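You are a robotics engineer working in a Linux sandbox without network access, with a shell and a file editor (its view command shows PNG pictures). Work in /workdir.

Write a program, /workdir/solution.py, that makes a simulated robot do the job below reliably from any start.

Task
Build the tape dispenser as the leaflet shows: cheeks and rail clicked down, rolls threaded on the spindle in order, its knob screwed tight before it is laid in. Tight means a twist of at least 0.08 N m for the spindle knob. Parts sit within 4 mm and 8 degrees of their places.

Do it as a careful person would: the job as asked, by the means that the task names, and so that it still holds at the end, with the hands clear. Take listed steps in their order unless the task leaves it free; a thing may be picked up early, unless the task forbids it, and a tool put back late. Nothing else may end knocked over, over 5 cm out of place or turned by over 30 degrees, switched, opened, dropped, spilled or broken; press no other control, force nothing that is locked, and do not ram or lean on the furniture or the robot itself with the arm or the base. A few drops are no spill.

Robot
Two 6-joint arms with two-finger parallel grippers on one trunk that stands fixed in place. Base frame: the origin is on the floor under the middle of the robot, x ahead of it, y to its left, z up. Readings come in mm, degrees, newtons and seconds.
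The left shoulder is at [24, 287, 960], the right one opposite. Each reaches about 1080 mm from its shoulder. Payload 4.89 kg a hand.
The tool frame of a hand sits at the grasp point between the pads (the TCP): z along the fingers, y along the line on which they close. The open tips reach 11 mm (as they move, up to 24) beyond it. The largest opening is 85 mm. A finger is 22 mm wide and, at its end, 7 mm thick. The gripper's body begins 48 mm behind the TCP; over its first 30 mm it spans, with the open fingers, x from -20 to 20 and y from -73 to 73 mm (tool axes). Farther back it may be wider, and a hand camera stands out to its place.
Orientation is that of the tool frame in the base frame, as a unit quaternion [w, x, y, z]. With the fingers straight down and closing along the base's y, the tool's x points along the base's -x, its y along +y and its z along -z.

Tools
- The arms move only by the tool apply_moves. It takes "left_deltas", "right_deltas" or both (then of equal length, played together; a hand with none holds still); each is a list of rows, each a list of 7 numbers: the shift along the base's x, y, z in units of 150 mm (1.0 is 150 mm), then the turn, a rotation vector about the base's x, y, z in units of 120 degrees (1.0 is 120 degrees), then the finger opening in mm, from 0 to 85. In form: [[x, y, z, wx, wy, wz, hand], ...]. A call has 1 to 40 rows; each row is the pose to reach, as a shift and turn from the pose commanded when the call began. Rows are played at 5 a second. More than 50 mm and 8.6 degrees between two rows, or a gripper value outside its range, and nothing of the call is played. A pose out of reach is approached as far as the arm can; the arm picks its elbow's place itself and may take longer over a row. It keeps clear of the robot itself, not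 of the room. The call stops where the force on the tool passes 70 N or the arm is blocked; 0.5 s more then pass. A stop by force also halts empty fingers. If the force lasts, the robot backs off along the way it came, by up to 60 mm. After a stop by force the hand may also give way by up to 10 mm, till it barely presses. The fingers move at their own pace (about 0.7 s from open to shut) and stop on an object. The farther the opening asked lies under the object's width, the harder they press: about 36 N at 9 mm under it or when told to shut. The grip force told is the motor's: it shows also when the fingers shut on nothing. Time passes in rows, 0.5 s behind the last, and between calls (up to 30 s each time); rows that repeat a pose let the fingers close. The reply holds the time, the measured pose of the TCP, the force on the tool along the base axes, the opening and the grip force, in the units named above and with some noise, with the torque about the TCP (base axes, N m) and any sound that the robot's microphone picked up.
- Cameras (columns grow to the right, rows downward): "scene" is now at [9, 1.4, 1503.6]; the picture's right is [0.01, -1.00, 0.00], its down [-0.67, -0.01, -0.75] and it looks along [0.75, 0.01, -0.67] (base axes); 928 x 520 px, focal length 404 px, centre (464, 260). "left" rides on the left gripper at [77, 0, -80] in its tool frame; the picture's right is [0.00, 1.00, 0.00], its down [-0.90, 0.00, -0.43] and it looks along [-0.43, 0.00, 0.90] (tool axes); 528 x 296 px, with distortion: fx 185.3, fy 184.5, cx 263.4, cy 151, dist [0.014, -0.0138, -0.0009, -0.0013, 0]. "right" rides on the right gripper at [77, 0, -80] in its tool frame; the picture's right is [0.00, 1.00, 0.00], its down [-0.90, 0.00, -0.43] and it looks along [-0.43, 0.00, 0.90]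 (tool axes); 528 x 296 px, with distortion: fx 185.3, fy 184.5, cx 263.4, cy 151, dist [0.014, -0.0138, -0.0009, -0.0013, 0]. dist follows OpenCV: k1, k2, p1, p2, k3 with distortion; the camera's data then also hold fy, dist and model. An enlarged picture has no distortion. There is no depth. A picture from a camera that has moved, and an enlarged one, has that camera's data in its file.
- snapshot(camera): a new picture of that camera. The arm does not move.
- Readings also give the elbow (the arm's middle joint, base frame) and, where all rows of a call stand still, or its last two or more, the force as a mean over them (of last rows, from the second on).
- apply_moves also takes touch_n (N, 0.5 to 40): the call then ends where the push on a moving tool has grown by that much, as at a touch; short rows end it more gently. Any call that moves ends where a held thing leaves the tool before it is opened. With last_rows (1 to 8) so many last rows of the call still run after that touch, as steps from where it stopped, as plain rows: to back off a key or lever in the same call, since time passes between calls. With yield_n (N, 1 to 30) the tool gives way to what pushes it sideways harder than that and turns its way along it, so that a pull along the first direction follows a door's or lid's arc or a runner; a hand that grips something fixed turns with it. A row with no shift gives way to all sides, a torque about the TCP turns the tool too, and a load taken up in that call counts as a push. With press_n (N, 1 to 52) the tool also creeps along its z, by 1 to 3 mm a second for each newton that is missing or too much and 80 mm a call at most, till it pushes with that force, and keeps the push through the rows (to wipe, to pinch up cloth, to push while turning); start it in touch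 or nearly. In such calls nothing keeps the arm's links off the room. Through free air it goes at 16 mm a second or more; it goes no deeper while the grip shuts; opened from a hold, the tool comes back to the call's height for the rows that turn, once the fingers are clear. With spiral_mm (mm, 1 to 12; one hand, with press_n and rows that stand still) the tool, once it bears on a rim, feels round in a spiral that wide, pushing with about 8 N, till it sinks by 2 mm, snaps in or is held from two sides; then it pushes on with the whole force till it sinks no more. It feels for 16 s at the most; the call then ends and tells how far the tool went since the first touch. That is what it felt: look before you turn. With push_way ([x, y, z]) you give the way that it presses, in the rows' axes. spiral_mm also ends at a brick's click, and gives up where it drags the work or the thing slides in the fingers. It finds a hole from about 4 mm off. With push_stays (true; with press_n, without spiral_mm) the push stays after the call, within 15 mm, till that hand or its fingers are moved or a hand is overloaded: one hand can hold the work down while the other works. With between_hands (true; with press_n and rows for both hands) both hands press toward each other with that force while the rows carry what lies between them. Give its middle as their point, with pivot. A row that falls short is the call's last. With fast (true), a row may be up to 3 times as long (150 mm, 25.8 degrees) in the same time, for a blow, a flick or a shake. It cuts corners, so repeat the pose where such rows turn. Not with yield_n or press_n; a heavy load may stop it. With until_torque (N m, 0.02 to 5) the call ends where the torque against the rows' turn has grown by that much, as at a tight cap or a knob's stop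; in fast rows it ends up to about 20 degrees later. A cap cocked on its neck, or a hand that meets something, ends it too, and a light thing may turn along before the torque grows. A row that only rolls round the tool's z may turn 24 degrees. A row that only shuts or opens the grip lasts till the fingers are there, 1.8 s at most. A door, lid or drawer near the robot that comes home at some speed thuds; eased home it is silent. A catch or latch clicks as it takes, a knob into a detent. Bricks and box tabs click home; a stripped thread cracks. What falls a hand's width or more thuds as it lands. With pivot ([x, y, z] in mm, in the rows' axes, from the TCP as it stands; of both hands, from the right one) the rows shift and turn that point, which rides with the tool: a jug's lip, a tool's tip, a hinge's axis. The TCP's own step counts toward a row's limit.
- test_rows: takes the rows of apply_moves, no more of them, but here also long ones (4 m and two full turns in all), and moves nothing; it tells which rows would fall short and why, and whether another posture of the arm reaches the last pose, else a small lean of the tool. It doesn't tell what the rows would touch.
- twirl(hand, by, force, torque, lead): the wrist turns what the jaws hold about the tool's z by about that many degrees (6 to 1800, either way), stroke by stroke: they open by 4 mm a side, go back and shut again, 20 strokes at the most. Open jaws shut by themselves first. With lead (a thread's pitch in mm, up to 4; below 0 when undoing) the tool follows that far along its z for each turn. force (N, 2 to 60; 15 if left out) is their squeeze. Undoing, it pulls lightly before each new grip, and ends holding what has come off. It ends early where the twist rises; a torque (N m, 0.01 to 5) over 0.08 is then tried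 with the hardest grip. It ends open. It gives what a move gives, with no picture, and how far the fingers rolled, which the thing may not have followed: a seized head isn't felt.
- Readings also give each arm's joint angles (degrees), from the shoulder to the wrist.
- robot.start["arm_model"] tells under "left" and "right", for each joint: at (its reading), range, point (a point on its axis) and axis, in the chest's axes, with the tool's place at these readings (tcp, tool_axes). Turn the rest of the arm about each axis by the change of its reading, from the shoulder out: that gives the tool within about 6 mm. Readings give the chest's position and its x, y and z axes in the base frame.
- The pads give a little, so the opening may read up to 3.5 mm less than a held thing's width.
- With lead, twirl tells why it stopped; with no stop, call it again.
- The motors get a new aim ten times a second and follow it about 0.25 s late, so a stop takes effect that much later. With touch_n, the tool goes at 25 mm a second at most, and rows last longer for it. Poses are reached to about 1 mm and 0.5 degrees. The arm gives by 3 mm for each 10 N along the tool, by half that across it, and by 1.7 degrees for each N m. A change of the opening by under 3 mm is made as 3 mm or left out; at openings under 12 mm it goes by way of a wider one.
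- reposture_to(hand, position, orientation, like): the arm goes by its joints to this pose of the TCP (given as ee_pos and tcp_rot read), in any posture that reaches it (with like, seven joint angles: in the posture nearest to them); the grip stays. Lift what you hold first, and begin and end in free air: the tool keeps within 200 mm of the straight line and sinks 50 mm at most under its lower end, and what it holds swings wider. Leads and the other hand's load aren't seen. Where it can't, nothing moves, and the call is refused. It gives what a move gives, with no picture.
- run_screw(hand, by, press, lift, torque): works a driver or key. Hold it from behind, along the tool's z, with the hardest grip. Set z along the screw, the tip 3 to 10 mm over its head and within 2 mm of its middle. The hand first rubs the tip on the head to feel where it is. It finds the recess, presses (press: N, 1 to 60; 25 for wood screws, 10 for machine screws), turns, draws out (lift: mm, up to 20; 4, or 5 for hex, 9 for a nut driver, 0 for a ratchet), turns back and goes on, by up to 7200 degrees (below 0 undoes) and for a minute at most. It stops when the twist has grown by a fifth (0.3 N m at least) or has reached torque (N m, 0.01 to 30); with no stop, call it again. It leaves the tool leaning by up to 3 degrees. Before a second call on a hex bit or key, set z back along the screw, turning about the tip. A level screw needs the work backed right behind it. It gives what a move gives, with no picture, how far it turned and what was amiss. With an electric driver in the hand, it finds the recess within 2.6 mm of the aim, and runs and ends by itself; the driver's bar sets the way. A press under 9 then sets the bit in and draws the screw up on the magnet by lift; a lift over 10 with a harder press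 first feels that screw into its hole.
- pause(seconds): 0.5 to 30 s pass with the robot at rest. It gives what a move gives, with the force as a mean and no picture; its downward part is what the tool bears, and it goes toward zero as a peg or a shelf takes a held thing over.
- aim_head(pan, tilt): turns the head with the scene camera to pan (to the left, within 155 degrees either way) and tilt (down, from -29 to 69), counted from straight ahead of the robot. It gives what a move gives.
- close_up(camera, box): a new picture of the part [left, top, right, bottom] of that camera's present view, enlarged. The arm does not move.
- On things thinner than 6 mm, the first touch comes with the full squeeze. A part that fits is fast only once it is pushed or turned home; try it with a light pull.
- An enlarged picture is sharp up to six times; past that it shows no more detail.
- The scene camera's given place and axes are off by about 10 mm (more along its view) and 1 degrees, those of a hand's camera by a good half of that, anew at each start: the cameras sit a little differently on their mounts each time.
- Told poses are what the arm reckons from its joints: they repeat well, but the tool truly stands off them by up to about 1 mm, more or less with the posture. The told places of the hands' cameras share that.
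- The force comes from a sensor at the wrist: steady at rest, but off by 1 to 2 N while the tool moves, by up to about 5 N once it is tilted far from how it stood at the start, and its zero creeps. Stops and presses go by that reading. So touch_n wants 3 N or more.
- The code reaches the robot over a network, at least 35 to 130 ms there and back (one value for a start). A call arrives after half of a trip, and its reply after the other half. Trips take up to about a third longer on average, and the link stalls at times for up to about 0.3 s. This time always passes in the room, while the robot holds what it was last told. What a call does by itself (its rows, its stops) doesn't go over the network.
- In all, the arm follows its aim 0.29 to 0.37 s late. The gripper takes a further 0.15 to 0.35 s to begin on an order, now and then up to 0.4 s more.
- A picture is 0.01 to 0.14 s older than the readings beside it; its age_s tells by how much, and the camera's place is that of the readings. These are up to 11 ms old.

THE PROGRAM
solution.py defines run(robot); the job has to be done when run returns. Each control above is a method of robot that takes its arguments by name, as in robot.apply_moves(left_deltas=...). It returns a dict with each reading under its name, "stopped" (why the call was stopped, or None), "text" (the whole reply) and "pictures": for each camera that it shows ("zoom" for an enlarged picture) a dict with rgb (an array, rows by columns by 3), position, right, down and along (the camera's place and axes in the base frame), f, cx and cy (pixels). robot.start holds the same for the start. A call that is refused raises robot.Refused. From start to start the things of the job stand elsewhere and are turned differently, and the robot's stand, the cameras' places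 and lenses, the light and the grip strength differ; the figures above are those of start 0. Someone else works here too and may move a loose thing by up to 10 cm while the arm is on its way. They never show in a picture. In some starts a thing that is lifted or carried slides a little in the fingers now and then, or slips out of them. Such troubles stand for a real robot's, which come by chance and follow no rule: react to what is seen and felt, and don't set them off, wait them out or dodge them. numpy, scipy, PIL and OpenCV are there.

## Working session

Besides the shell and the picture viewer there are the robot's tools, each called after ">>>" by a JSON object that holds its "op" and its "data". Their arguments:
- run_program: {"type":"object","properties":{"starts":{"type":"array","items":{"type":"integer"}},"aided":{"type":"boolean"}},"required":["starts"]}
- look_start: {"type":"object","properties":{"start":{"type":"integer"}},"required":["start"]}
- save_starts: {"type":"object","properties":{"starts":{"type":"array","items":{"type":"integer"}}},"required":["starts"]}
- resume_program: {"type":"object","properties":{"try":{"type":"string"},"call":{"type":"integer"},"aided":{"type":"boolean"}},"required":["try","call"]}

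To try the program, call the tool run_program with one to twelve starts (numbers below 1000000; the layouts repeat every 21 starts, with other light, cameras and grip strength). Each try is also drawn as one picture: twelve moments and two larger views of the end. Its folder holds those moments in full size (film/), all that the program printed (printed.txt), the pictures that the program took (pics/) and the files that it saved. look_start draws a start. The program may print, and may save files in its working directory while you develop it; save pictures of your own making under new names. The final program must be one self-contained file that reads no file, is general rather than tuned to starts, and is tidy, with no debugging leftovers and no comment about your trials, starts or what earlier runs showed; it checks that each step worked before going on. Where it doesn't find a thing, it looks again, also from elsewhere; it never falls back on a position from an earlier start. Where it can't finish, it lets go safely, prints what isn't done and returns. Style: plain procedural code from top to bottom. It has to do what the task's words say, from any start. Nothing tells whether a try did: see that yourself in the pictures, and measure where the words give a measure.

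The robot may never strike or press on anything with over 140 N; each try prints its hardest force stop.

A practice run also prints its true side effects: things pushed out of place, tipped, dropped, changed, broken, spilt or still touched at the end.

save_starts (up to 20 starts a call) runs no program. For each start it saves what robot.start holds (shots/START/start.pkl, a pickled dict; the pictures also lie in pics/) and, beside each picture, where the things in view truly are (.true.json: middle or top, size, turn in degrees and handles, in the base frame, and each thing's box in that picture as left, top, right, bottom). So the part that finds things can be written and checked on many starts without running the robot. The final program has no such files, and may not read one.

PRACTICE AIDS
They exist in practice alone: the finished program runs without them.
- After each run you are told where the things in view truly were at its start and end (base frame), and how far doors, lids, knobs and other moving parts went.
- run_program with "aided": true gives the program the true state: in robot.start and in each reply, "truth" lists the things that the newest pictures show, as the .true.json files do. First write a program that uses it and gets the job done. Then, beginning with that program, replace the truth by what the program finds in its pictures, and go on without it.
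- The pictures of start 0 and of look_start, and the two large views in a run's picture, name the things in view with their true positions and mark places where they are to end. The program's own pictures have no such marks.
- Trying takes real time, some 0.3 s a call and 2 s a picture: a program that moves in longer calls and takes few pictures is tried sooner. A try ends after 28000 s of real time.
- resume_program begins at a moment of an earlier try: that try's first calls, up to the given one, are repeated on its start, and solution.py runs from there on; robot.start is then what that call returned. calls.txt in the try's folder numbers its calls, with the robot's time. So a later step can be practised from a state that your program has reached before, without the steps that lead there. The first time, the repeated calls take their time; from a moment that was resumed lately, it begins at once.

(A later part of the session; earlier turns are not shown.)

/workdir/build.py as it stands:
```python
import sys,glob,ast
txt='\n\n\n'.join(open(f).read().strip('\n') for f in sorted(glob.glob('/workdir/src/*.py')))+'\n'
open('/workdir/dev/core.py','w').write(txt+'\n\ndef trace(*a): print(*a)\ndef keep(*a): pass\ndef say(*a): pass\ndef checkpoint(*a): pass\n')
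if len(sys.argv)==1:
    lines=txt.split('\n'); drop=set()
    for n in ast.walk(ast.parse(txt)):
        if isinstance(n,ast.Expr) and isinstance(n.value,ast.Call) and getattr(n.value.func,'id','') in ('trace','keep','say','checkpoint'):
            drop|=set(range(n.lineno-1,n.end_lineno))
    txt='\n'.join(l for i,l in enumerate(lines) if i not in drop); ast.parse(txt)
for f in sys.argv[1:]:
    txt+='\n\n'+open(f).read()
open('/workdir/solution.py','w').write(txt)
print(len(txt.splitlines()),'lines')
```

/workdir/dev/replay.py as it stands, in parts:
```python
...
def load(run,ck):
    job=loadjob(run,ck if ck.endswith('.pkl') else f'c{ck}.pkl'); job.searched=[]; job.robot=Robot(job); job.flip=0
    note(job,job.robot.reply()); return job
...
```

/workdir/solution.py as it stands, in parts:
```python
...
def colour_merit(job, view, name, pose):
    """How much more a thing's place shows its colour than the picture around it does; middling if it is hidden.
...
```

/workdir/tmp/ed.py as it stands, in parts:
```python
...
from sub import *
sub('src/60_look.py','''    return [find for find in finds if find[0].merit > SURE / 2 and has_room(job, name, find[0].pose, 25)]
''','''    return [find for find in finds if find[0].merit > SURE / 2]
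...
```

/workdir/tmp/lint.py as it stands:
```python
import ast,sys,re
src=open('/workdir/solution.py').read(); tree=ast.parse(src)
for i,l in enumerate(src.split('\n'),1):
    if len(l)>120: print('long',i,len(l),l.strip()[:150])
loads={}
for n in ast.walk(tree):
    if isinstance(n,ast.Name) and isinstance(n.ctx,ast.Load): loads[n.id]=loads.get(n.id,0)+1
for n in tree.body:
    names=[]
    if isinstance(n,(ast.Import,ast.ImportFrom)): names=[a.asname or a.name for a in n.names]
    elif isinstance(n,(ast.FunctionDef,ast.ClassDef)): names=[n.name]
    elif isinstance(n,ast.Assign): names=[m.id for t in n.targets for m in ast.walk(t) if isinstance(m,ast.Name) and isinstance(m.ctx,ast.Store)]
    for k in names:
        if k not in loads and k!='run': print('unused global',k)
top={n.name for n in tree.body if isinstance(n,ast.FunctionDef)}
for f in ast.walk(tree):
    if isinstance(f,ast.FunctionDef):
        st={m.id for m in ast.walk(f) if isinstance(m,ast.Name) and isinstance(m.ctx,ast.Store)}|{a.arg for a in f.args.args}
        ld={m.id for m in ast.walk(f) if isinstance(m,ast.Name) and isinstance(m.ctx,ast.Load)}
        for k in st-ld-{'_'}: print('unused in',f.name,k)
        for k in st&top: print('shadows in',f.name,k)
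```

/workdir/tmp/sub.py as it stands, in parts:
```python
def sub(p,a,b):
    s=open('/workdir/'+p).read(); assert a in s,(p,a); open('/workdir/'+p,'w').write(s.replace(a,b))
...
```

View /workdir/tmp/m.png

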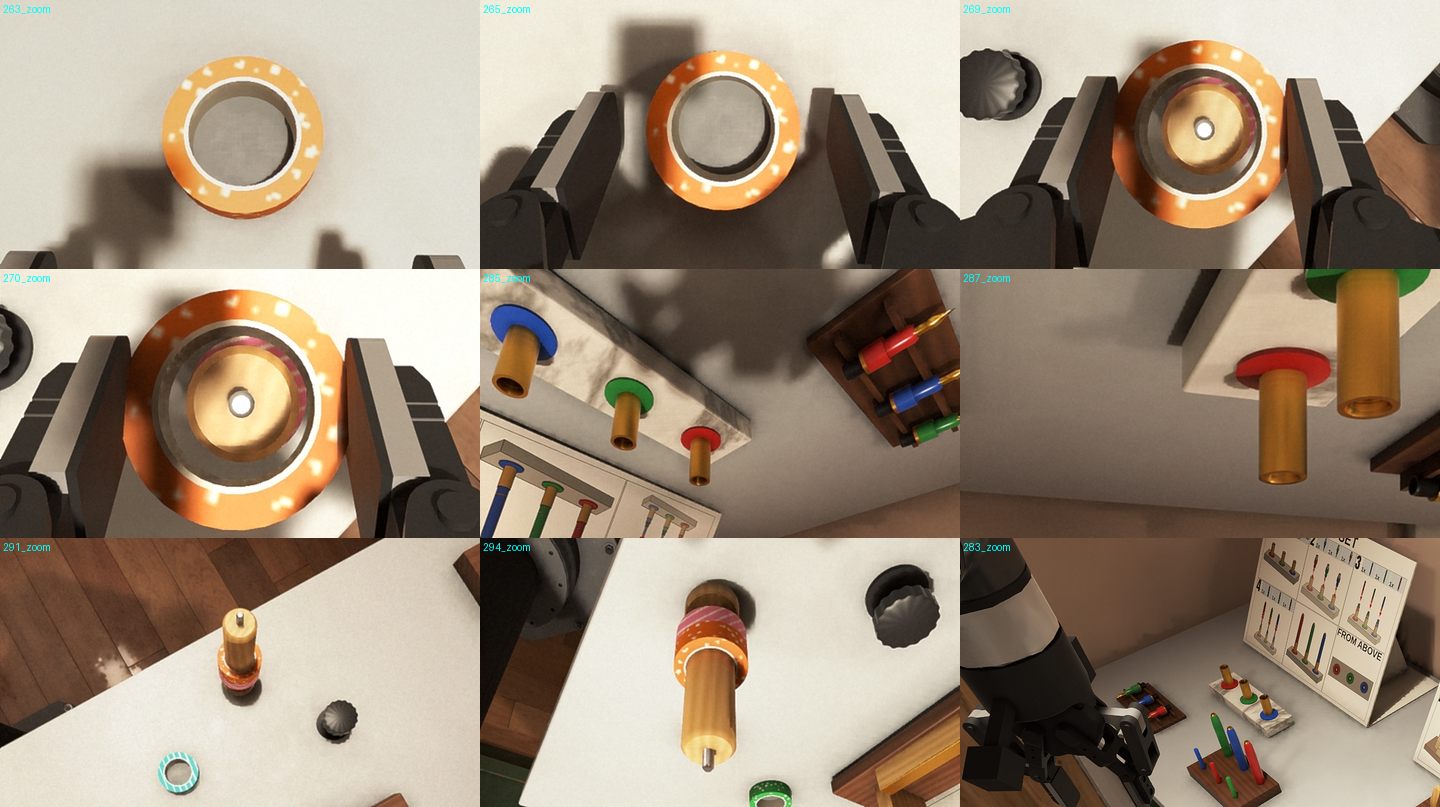

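```bash
cd /workdir && python build.py && python tmp/lint.py; wc -l solution.py; awk 'length>120' solution.py | wc -l; grep -n -i -E "debug|trial|start [0-9]|todo|pickle|open\(|imwrite|truth" solution.py; diff tmp/final_a.py solution.py
```

```text
2376 lines
unused in colour_merit tally
unused in look_at_load worth
2376 solution.py
0
28:    trial = SimpleNamespace(**{key: {**value, **changes[key]} if key in changes else value
30:    trial.things = {name: pose for name, pose in trial.things.items() if pose is not None}
31:    return trial
709:    trials = np.random.default_rng(0).uniform(-1, 1, (200 * rates.shape[1] ** 2, rates.shape[1]))
710:    trials[0] = 0
711:    changes = trials * np.minimum(0.55 * reach / np.sqrt(np.mean(rates ** 2, 0) + 1e-9), 2.5 * reach)
712:    scores = -0.015 * len(rates) * (trials ** 2).sum(1)
1305:    trial, middle = supposing(job, things={name: likeliest}), place(likeliest, middle_of(kind_of(name)))
1309:        return min(sides, 0.7) * share_in_sight(trial, other, name) - np.linalg.norm(other.told[:3, 3] - middle) / 3000
1914:    trials = [supposing(job, tool={hand: pose}) for pose in poses]
1916:    sight = np.array([share_in_sight(trial, whole_view(trial, hand), host, focus) for trial in trials])
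1928:    kind, trial = kind_of(load.name), supposing(job, things={load.name: pose})
1933:        sight = min(share_in_sight(trial, view, load.name), share_in_sight(job, view, host, middle))
2023:    return min(max(rate_grasps(trial, hand, goal, grasps, 30, near).max() for hand in HANDS)
2024:               for trial, goal, grasps, near in tasks)
2155:        good, trial = np.flatnonzero(ratings > 0), supposing(job, tool={turner: tool}, opening={turner: 46})
2157:        gaps = clearance(trial, holder, ways, 62, None, job.things).reshape(-1, 2).min(1)
2203:    trial = job if "knob" in job.loose else supposing(job, things={"knob": seats[0]})
2204:    tops = grasps_from_above("knob", trial.things["knob"], PINCHES["knob"], [0])
2205:    for hand in HANDS if trial.things["knob"][2, 2] > 0.9 else []:
2206:        carries = plan_carry(trial, "knob", tops, seats, 35, "spindle", [hand])
1142c1142,1147
<     return find_in(job, picture_of(job, hand, kind_of(name), job.things[name], 20), name)
---
>     """After a setback the thing has just been checked on, so its faint outline in the right place will do."""
>     view = picture_of(job, hand, kind_of(name), job.things[name], 20)
>     if job.setbacks and not find_again(job, name, view, 24, 0):
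>         if fit(job, [view], name, job.things[name], 4).support > 0.2:
>             return 0.0
>     return find_in(job, view, name)
1570c1575
< def slide_of(job, hand, views, reach, swing=0):
---
> def slide_of(job, hand, views, reach, swing=0, along=0):
1577,1578c1582,1583
<     rough = fit(job, views, load.name, tool @ pads @ turn(Y, swing) @ inverse(pads) @ load.grip, reach, freedom)
<     found = fit(job, views, load.name, rough.pose, 2, freedom)
---
>     start = tool @ pads @ turn(Y, swing) @ inverse(pads) @ load.grip @ shift(z=along)
>     found = fit(job, views, load.name, fit(job, views, load.name, start, reach, freedom).pose, 2, freedom)
1580c1585
<     if not found.sightings or np.linalg.norm(seen[:3]) > 23:
---
>     if not found.sightings or np.linalg.norm(seen[:3]) > 23 + abs(along):
1595c1600,1601
<     """Finds how a held thing sits in the hand. After a setback it may have swung far round between the pads."""
---
>     """Finds how a held thing sits in the hand. The spindle may have slid by a roll or two, which only the colours
>     show; after a setback anything may have swung far round between the pads."""
1599,1602c1605,1610
<     worth, pose = max([slide_of(job, hand, views, reach) for reach in (3, 6, 10, 15)], key=lambda guess: guess[0])
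<     if worth < 0.47 and job.setbacks:
<         guesses = [(worth, pose)] + [slide_of(job, hand, views, 7, swing) for swing in (-50, -35, -20, 20, 35, 50)]
<         worth, pose = max(guesses, key=lambda guess: guess[0] + colour_merit(job, views[0], load.name, guess[1]) / 3)
---
>     guesses = [max([slide_of(job, hand, views, reach) for reach in (3, 6, 10, 15)], key=lambda guess: guess[0])]
>     if guesses[0][0] < 0.47 and job.setbacks:
>         guesses += [slide_of(job, hand, views, 7, swing) for swing in (-50, -35, -20, 20, 35, 50)]
>     if load.name == "spindle" and colour_merit(job, views[0], load.name, guesses[0][1]) < 0.35:
>         guesses += [slide_of(job, hand, views, 6, 0, along) for along in (-35, -30, -25, -20, -15, -10, 10, 15, 20)]
>     worth, pose = max(guesses, key=lambda guess: guess[0] + colour_merit(job, views[0], load.name, guess[1]) / 3)
```

```bash
cd /workdir && sed -n 1570,1625p solution.py; grep -n "def colour_merit" -A16 solution.py
```

```text
def check_load(job, hand):
    if is_empty(job, hand):
        raise Setback(f"the {job.load[hand].name} slipped out of the {hand} hand")


def slide_of(job, hand, views, reach, swing=0, along=0):
    """One guess at how a held thing has slid between the pads and swung about the closing line, with its worth.
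    What the pictures hardly show, such as a move along the line of sight, is taken to be small."""
    load, tool, pose = job.load[hand], job.tool[hand], held_pose(job, hand)
    freedom, middle = np.zeros((6, 4)), shift(*middle_of(kind_of(load.name)))
    freedom[:3, :3], freedom[3:, 3] = tool[:3, :3], tool[:3, 1]
    pads = shift(z=tip_reach(load.width) - 6)
    start = tool @ pads @ turn(Y, swing) @ inverse(pads) @ load.grip @ shift(z=along)
    found = fit(job, views, load.name, fit(job, views, load.name, start, reach, freedom).pose, 2, freedom)
    seen = freedom.T @ np.concatenate(step_between(pose @ middle, found.pose @ middle))
    if not found.sightings or np.linalg.norm(seen[:3]) > 23 + abs(along):
        return 0.0, pose
    rates = np.vstack([edges.rates * (edges.trust / edges.scale)[:, None] for edges in found.sightings])
    shown = 30 * len(found.sightings) * rates.T @ rates / len(rates)
    x, _, z = np.radians((inverse(pads) @ load.grip @ middle)[:3, 3])
    unusual = np.array([[1, 0, 0, -z], [0, 1, 0, 0], [0, 0, 1, x], [0, 0, 0, 1]]) / 2
    slide = np.zeros(4)
    for _ in range(4):
        slide = np.linalg.solve(shown + unusual.T @ unusual * 4 / (4 + np.sum((unusual @ slide) ** 2)), shown @ seen)
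    doubt = min(np.linalg.norm(unusual @ slide) / 80, 0.09) + (seen - slide) @ shown @ (seen - slide) / 100
    centre = shift(*(pose @ middle)[:3, 3])
    return found.support - doubt, centre @ nudge(freedom @ slide) @ inverse(centre) @ pose


def look_at_load(job, hand, cameras):
    """Finds how a held thing sits in the hand. The spindle may have slid by a roll or two, which only the colours
    show; after a setback anything may have swung far round between the pads."""
    check_load(job, hand)
    load = job.load[hand]
    views = [picture_of(job, camera, kind_of(load.name), held_pose(job, hand), 10) for camera in cameras]
    guesses = [max([slide_of(job, hand, views, reach) for reach in (3, 6, 10, 15)], key=lambda guess: guess[0])]
    if guesses[0][0] < 0.47 and job.setbacks:
        guesses += [slide_of(job, hand, views, 7, swing) for swing in (-50, -35, -20, 20, 35, 50)]
    if load.name == "spindle" and colour_merit(job, views[0], load.name, guesses[0][1]) < 0.35:
        guesses += [slide_of(job, hand, views, 6, 0, along) for along in (-35, -30, -25, -20, -15, -10, 10, 15, 20)]
    worth, pose = max(guesses, key=lambda guess: guess[0] + colour_merit(job, views[0], load.name, guess[1]) / 3)
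    load.grip = inverse(job.tool[hand]) @ pose


def let_go(job, hand):
    """Opens the fingers and draws them back."""
    job.load[hand] = None
    open_to(job, hand, job.opening[hand] + FINGER_PLAY)
    glide(job, hand, backed(job.tool[hand], 50), 12)


def feel_to(job, hand, tool, touch):
    """Moves the tool straight to a pose till the force on it grows by `touch`. Tells whether it did."""
    poses = paced(straight(job.tool[hand], tool), 4.5)
    for batch in np.array_split(poses, len(poses) // 39 + 1):
        stopped = send(job, hand, [*batch, batch[-1]], touch_n=touch)["stopped"]
880:def colour_merit(job, view, name, pose):
881-    """How much more a thing's place shows its colour than the picture around it does; middling if it is hidden.
882-    Glare on the thing counts little. The spindle is known by the rolls that are on it."""
883-    eye, tallies = eye_of(job, view), np.array([[0.7, 2.0], [0.0, 2.0]])
884-    rolls = {roll: pose @ job.seats[roll][1] for roll in ROLLS if name == "spindle" and roll not in job.loose}
885-    for piece, at in (rolls or {name: pose}).items():
886-        for tally, points, glare in zip(tallies, probes(kind_of(piece), at, eye)[2:], (0.8, 0.0)):
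887-            pixels = project(view, eye, points[in_sight(job, view, name, pose, points)])[0][None]
888-            if pixels.size:
889-                weights = 1 - glare * ramp(sample(view.rgb, pixels).min(2), 205, 230)
890-                tally += np.sum(weights * sample(likeness(job, view, piece), pixels)), weights.sum()
891-    inner, outer = tallies[:, 0] / tallies[:, 1]
892-    return max(inner - 0.7 * outer, 0.0)
893-
894-
895-def appraise(job, view, name, pose, reach, freedom=FLAT):
896-    found = fit(job, [view], name, pose, reach, freedom)
```

```bash
cd /workdir && cat tmp/sub.py; ls src; sed -n 1,60p solution.py
```

```text
def sub(p,a,b):
    s=open('/workdir/'+p).read(); assert a in s,(p,a); open('/workdir/'+p,'w').write(s.replace(a,b))
def cut(p,a,b,new):
    s=open('/workdir/'+p).read(); i=s.index(a); j=s.index(b,i) if b else len(s); open('/workdir/'+p,'w').write(s[:i]+new+s[j:])
10_head.py
20_shapes.py
30_arm.py
40_motion.py
50_vision.py
55_search.py
60_look.py
70_grasp.py
75_arrange.py
80_steps.py
90_run.py
"""Builds the tape dispenser: cheeks, rail, rolls, knob, then the spindle is laid in.

Lengths are in mm and angles in degrees. A pose is a 4 x 4 matrix in the robot's base frame.
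`job` holds all that is known: the last readings, where things lie and what the hands hold.
"""
from functools import lru_cache
from itertools import product
from types import SimpleNamespace

import cv2
import numpy as np
from scipy import ndimage
from scipy.optimize import least_squares
from scipy.spatial.distance import cdist
from scipy.spatial.transform import Rotation

HANDS = ("left", "right")
OTHER = {"left": "right", "right": "left"}
X, Y, Z = np.eye(3)


class Setback(Exception):
    """A step did not work out; the text says why."""


def supposing(job, **changes):
    """The job as it would be with some items of its tables changed; None takes a thing off the table."""
    trial = SimpleNamespace(**{key: {**value, **changes[key]} if key in changes else value
                               for key, value in vars(job).items()})
    trial.things = {name: pose for name, pose in trial.things.items() if pose is not None}
    return trial


def without(job, names):
    return supposing(job, things=dict.fromkeys(names))


def waver(job, count=None):
    """Added to the worth of choices after a setback, so that the same thing isn't tried over and over."""
    return job.chance.uniform(0, 0.3 * min(job.setbacks, 2), count)


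# ---------------------------------------------------------------- poses

def unit(vectors):
    vectors = np.asarray(vectors, float)
    return vectors / np.maximum(np.linalg.norm(vectors, axis=-1, keepdims=True), 1e-9)


def shift(x=0.0, y=0.0, z=0.0):
    pose = np.eye(4)
    pose[:3, 3] = x, y, z
    return pose


def turn(axis, degrees=1.0):
    pose = np.eye(4)
    pose[:3, :3] = cv2.Rodrigues(np.radians(degrees) * np.asarray(axis, float))[0]
    return pose
```

```bash
cd /workdir && cat > tmp/p1.py <<'EOF'
from sub import *
sub('src/70_grasp.py' if 'def look_at_load' in open('/workdir/src/70_grasp.py').read() else 'src/60_look.py',
'''    worth, pose = max(guesses, key=lambda guess: guess[0] + colour_merit(job, views[0], load.name, guess[1]) / 3)
''',
'''    _, pose = max(guesses, key=lambda guess: guess[0] + colour_merit(job, views[0], load.name, guess[1]) / 3)
''')
EOF
grep -l "def look_at_load" src/*; cd tmp && python p1.py; cd .. && python build.py && python tmp/lint.py; cp solution.py tmp/final_b.py; python -c "import solution"; md5sum solution.py
```

```text
src/70_grasp.py
2376 lines
unused in colour_merit tally
6986f3232aed4609554f8651a145ae0f  solution.py
```

>>> {"op": "run_program", "data": {"starts": [505,509,511,512,514,516]}}

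```text
start 505: the program ran to its end; ended at 502 s after 154 calls; force stops 0; side effects: none; picture: runs/049_start505/film.png
truly, at the start (base frame, mm): dispenser base middle [803.0, -89.0, 755.0], turned -177.0 degrees; tape spindle middle [669.0, 133.0, 809.0], turned 91.0 degrees; pink tape roll middle [1075.0, -372.0, 747.0], turned 62.0 degrees; orange tape roll middle [722.0, 12.0, 747.0], turned 148.0 degrees; yellow tape roll middle [913.0, -207.0, 747.0], turned 4.0 degrees; green tape roll middle [748.0, -208.0, 747.0], turned -80.0 degrees; teal tape roll middle [838.0, -247.0, 747.0], turned -91.0 degrees; purple tape roll middle [745.0, -295.0, 747.0], turned -4.0 degrees; dispenser cheek middle [815.0, 131.0, 747.0], turned 132.0 degrees; dispenser cheek middle [922.0, 21.0, 747.0], turned -141.0 degrees; tape rail middle [735.0, 132.0, 747.0], turned 100.0 degrees; spindle knob middle [797.0, 51.0, 756.0], turned 112.0 degrees; red pen barrel middle [755.0, 250.0, 805.0], turned 180.0 degrees; blue pen barrel middle [755.0, 300.0, 805.0], turned 180.0 degrees; green pen barrel middle [755.0, 350.0, 805.0], turned 180.0 degrees; green ink cartridge middle [705.0, 250.0, 775.0], turned 180.0 degrees
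truly, at the end (base frame, mm): dispenser base middle [802.0, -89.0, 755.0], turned -177.0 degrees; tape spindle middle [669.0, 133.0, 809.0], turned 91.0 degrees; pink tape roll middle [1075.0, -372.0, 747.0], turned 62.0 degrees; orange tape roll middle [722.0, 12.0, 747.0], turned 148.0 degrees; yellow tape roll middle [913.0, -207.0, 747.0], turned 4.0 degrees; green tape roll middle [748.0, -208.0, 747.0], turned -80.0 degrees; teal tape roll middle [838.0, -247.0, 747.0], turned -91.0 degrees; purple tape roll middle [745.0, -295.0, 747.0], turned -4.0 degrees; dispenser cheek middle [862.0, -96.0, 787.0], turned 3.0 degrees; dispenser cheek middle [744.0, -102.0, 787.0], turned 3.0 degrees; tape rail middle [735.0, 132.0, 747.0], turned 100.0 degrees; spindle knob middle [797.0, 51.0, 756.0], turned 112.0 degrees; blue ink cartridge middle [705.0, 350.0, 775.0], turned 180.0 degrees; red ink cartridge middle [705.0, 300.0, 775.0], turned 180.0 degrees
Setback: there is no way to handle the rail.
Setback: there is no way to handle the rail.
Setback: there is no way to handle the rail.
Setback: there is no way to handle the rail.
Setback: there is no way to handle the rail.
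Not done: click rail down, thread roll pink on, thread roll orange on, thread roll yellow on, thread roll green on, thread roll teal on, thread roll purple on, screw the knob tight, lay the spindle in.

start 509: the program ran to its end; ended at 1103 s after 372 calls; force stops 0; side effects: none; picture: runs/049_start509/film.png
truly, at the start (base frame, mm): dispenser base middle [899.0, 59.0, 755.0], turned -88.0 degrees; tape spindle middle [722.0, 214.0, 809.0], turned 133.0 degrees; pink tape roll middle [696.0, -147.0, 747.0], turned -38.0 degrees; orange tape roll middle [844.0, -223.0, 747.0], turned 104.0 degrees; yellow tape roll middle [1018.0, -258.0, 747.0], turned 66.0 degrees; green tape roll middle [759.0, 114.0, 747.0], turned 138.0 degrees; teal tape roll middle [771.0, -249.0, 747.0], turned -106.0 degrees; purple tape roll middle [925.0, -123.0, 747.0], turned 169.0 degrees; dispenser cheek middle [786.0, -81.0, 747.0], turned -82.0 degrees; dispenser cheek middle [902.0, 291.0, 747.0], turned 69.0 degrees; tape rail middle [775.0, 38.0, 747.0], turned 1.0 degrees; spindle knob middle [700.0, -24.0, 756.0], turned 76.0 degrees; red pen barrel middle [755.0, 350.0, 805.0], turned 180.0 degrees; blue pen barrel middle [755.0, 400.0, 805.0], turned 180.0 degrees; green ink cartridge middle [705.0, 350.0, 775.0], turned -180.0 degrees; red ink cartridge middle [705.0, 400.0, 775.0], turned -180.0 degrees
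truly, at the end (base frame, mm): dispenser base middle [900.0, 59.0, 755.0], turned -88.0 degrees; tape spindle middle [909.0, 70.0, 797.0], turned 2.0 degrees; pink tape roll middle [908.0, 99.0, 796.0], turned -178.0 degrees; orange tape roll middle [909.0, 84.0, 796.0], turned 2.0 degrees; yellow tape roll middle [909.0, 66.0, 796.0], turned 2.0 degrees; green tape roll middle [910.0, 51.0, 796.0], turned 2.0 degrees; teal tape roll middle [910.0, 36.0, 796.0], turned 2.0 degrees; purple tape roll middle [911.0, 21.0, 796.0], turned 2.0 degrees; dispenser cheek middle [908.0, 118.0, 787.0], turned 92.0 degrees; dispenser cheek middle [912.0, 0.0, 787.0], turned 92.0 degrees; tape rail middle [867.0, 58.0, 773.0], turned -88.0 degrees; spindle knob middle [912.0, -3.0, 797.0], turned 2.0 degrees; green ink cartridge middle [705.0, 350.0, 775.0], turned -180.0 degrees
Setback: the right arm was stopped: stopped in row 7 (right hand): the held thing left the tool; the commanded pose is now the measured one.
The tape dispenser is built.

start 511: the program ran to its end; ended at 994 s after 350 calls; force stops 0; side effects: none; picture: runs/049_start511/film.png
truly, at the start (base frame, mm): dispenser base middle [905.0, -117.0, 755.0], turned -93.0 degrees; tape spindle middle [781.0, -301.0, 809.0], turned 154.0 degrees; pink tape roll middle [730.0, -186.0, 747.0], turned -121.0 degrees; orange tape roll middle [780.0, -91.0, 747.0], turned 145.0 degrees; yellow tape roll middle [903.0, -283.0, 747.0], turned -4.0 degrees; green tape roll middle [854.0, -352.0, 747.0], turned 108.0 degrees; teal tape roll middle [812.0, -181.0, 747.0], turned 96.0 degrees; purple tape roll middle [802.0, 41.0, 747.0], turned -31.0 degrees; dispenser cheek middle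 [713.0, 23.0, 747.0], turned -73.0 degrees; dispenser cheek middle [790.0, 138.0, 747.0], turned 139.0 degrees; tape rail middle [893.0, 103.0, 747.0], turned -29.0 degrees; spindle knob middle [979.0, 189.0, 756.0], turned 100.0 degrees; green ink cartridge middle [705.0, 250.0, 775.0], turned 180.0 degrees; red pen barrel middle [755.0, 250.0, 805.0], turned 180.0 degrees; red ink cartridge middle [705.0, 300.0, 775.0], turned 180.0 degrees; blue pen barrel middle [755.0, 300.0, 805.0], turned 180.0 degrees
truly, at the end (base frame, mm): dispenser base middle [905.0, -117.0, 755.0], turned -93.0 degrees; tape spindle middle [916.0, -106.0, 797.0], turned -3.0 degrees; pink tape roll middle [918.0, -78.0, 796.0], turned -3.0 degrees; orange tape roll middle [917.0, -93.0, 796.0], turned -3.0 degrees; yellow tape roll middle [916.0, -110.0, 796.0], turned 177.0 degrees; green tape roll middle [915.0, -125.0, 796.0], turned 10.0 degrees; teal tape roll middle [914.0, -141.0, 796.0], turned 177.0 degrees; purple tape roll middle [914.0, -156.0, 796.0], turned 177.0 degrees; dispenser cheek middle [912.0, -176.0, 787.0], turned 87.0 degrees; dispenser cheek middle [918.0, -58.0, 787.0], turned 87.0 degrees; tape rail middle [872.0, -115.0, 773.0], turned -93.0 degrees; spindle knob middle [912.0, -180.0, 797.0], turned -3.0 degrees; blue ink cartridge middle [705.0, 350.0, 775.0], turned 180.0 degrees; red ink cartridge middle [705.0, 300.0, 775.0], turned 180.0 degrees
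The tape dispenser is built.

start 512: the program ran to its end; ended at 1163 s after 392 calls; force stops 0; side effects: none; picture: runs/049_start512/film.png
truly, at the start (base frame, mm): dispenser base middle [920.0, -77.0, 755.0], turned -87.0 degrees; tape spindle middle [681.0, -279.0, 809.0], turned 89.0 degrees; pink tape roll middle [812.0, -336.0, 747.0], turned 89.0 degrees; orange tape roll middle [701.0, -352.0, 747.0], turned 152.0 degrees; yellow tape roll middle [774.0, -133.0, 747.0], turned -83.0 degrees; green tape roll middle [769.0, -242.0, 747.0], turned -19.0 degrees; teal tape roll middle [785.0, -62.0, 747.0], turned 60.0 degrees; purple tape roll middle [909.0, -308.0, 747.0], turned -178.0 degrees; dispenser cheek middle [782.0, 30.0, 747.0], turned -173.0 degrees; dispenser cheek middle [894.0, 228.0, 747.0], turned 179.0 degrees; tape rail middle [915.0, 91.0, 747.0], turned -112.0 degrees; spindle knob middle [688.0, 4.0, 756.0], turned 41.0 degrees; red pen barrel middle [755.0, 250.0, 805.0], turned 180.0 degrees; blue pen barrel middle [755.0, 300.0, 805.0], turned 180.0 degrees; green ink cartridge middle [705.0, 250.0, 775.0], turned 180.0 degrees; red ink cartridge middle [705.0, 300.0, 775.0], turned 180.0 degrees
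truly, at the end (base frame, mm): dispenser base middle [920.0, -77.0, 755.0], turned -87.0 degrees; tape spindle middle [930.0, -65.0, 797.0], turned 2.0 degrees; pink tape roll middle [929.0, -36.0, 796.0], turned 1.0 degrees; orange tape roll middle [930.0, -51.0, 796.0], turned -177.0 degrees; yellow tape roll middle [930.0, -67.0, 796.0], turned -176.0 degrees; green tape roll middle [931.0, -84.0, 796.0], turned 3.0 degrees; teal tape roll middle [932.0, -99.0, 796.0], turned 3.0 degrees; purple tape roll middle [932.0, -114.0, 796.0], turned -177.0 degrees; dispenser cheek middle [933.0, -136.0, 787.0], turned 93.0 degrees; dispenser cheek middle [928.0, -18.0, 787.0], turned 93.0 degrees; tape rail middle [887.0, -79.0, 773.0], turned -87.0 degrees; spindle knob middle [933.0, -138.0, 797.0], turned -177.0 degrees; blue ink cartridge middle [705.0, 350.0, 775.0], turned 180.0 degrees
Setback: the right arm was stopped: stopped in row 6 (right hand): the held thing left the tool; the commanded pose is now the measured one.
Setback: the right arm was stopped: stopped in row 7 (right hand): the held thing left the tool; the commanded pose is now the measured one.
The tape dispenser is built.

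start 514: the program ran to its end; ended at 1248 s after 412 calls; force stops 0; side effects: none; picture: runs/049_start514/film.png
truly, at the start (base frame, mm): dispenser base middle [864.0, 41.0, 755.0], turned 166.0 degrees; tape spindle middle [700.0, -244.0, 809.0], turned -19.0 degrees; pink tape roll middle [776.0, -248.0, 747.0], turned 81.0 degrees; orange tape roll middle [777.0, -76.0, 747.0], turned 163.0 degrees; yellow tape roll middle [936.0, -232.0, 747.0], turned -74.0 degrees; green tape roll middle [853.0, -215.0, 747.0], turned -14.0 degrees; teal tape roll middle [931.0, -82.0, 747.0], turned 89.0 degrees; purple tape roll middle [694.0, -39.0, 747.0], turned -144.0 degrees; dispenser cheek middle [679.0, 59.0, 747.0], turned -146.0 degrees; dispenser cheek middle [953.0, 274.0, 747.0], turned -124.0 degrees; tape rail middle [732.0, 186.0, 747.0], turned 66.0 degrees; spindle knob middle [709.0, -141.0, 756.0], turned 15.0 degrees; red pen barrel middle [755.0, 350.0, 805.0], turned 180.0 degrees; green ink cartridge middle [705.0, 350.0, 775.0], turned 180.0 degrees; blue pen barrel middle [755.0, 400.0, 805.0], turned 180.0 degrees; red ink cartridge middle [705.0, 400.0, 775.0], turned 180.0 degrees
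truly, at the end (base frame, mm): dispenser base middle [864.0, 41.0, 755.0], turned 166.0 degrees; tape spindle middle [873.0, 29.0, 797.0], turned 76.0 degrees; pink tape roll middle [901.0, 23.0, 796.0], turned 76.0 degrees; orange tape roll middle [886.0, 26.0, 796.0], turned -104.0 degrees; yellow tape roll middle [869.0, 31.0, 796.0], turned -104.0 degrees; green tape roll middle [854.0, 34.0, 796.0], turned 76.0 degrees; teal tape roll middle [840.0, 38.0, 796.0], turned 76.0 degrees; purple tape roll middle [825.0, 42.0, 796.0], turned -104.0 degrees; dispenser cheek middle [805.0, 46.0, 787.0], turned -14.0 degrees; dispenser cheek middle [919.0, 17.0, 787.0], turned -14.0 degrees; tape rail middle [872.0, 73.0, 773.0], turned 166.0 degrees; spindle knob middle [802.0, 47.0, 797.0], turned 76.0 degrees; green ink cartridge middle [705.0, 350.0, 775.0], turned 180.0 degrees
Setback: the right arm was stopped: stopped in row 6 (right hand): the held thing left the tool; the commanded pose is now the measured one.
Setback: the right arm was stopped: stopped in row 14 (right hand): the held thing left the tool; the commanded pose is now the measured one.
Setback: the roll purple is not where it was.
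The tape dispenser is built.

start 516: the program ran to its end; ended at 1087 s after 363 calls; force stops 0; side effects: none; picture: runs/049_start516/film.png
truly, at the start (base frame, mm): dispenser base middle [900.0, 60.0, 755.0], turned -90.0 degrees; tape spindle middle [793.0, 36.0, 809.0], turned 77.0 degrees; pink tape roll middle [825.0, -189.0, 747.0], turned 172.0 degrees; orange tape roll middle [788.0, 114.0, 747.0], turned -163.0 degrees; yellow tape roll middle [1071.0, -214.0, 747.0], turned -162.0 degrees; green tape roll middle [696.0, -143.0, 747.0], turned -128.0 degrees; teal tape roll middle [676.0, 52.0, 747.0], turned -20.0 degrees; purple tape roll middle [902.0, -119.0, 747.0], turned -9.0 degrees; dispenser cheek middle [798.0, -54.0, 747.0], turned 150.0 degrees; dispenser cheek middle [689.0, 305.0, 747.0], turned -58.0 degrees; tape rail middle [882.0, 228.0, 747.0], turned 8.0 degrees; spindle knob middle [759.0, 189.0, 756.0], turned 170.0 degrees; red pen barrel middle [755.0, 400.0, 805.0], turned 180.0 degrees; blue pen barrel middle [755.0, 450.0, 805.0], turned 180.0 degrees; green ink cartridge middle [705.0, 400.0, 775.0], turned 180.0 degrees; red ink cartridge middle [705.0, 450.0, 775.0], turned 180.0 degrees
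truly, at the end (base frame, mm): dispenser base middle [901.0, 60.0, 755.0], turned -90.0 degrees; tape spindle middle [911.0, 71.0, 797.0], turned -180.0 degrees; pink tape roll middle [911.0, 99.0, 796.0], turned 0.0 degrees; orange tape roll middle [911.0, 84.0, 796.0], turned 0.0 degrees; yellow tape roll middle [911.0, 67.0, 796.0], turned 0.0 degrees; green tape roll middle [911.0, 52.0, 796.0], turned 0.0 degrees; teal tape roll middle [911.0, 37.0, 796.0], turned -180.0 degrees; purple tape roll middle [912.0, 21.0, 796.0], turned -180.0 degrees; dispenser cheek middle [911.0, 119.0, 787.0], turned 90.0 degrees; dispenser cheek middle [911.0, 1.0, 787.0], turned -90.0 degrees; tape rail middle [868.0, 60.0, 773.0], turned -90.0 degrees; spindle knob middle [912.0, -3.0, 797.0], turned 0.0 degrees
Setback: the left arm was stopped: stopped in row 12 (left hand): the held thing left the tool; the commanded pose is now the measured one.
The tape dispenser is built.
```

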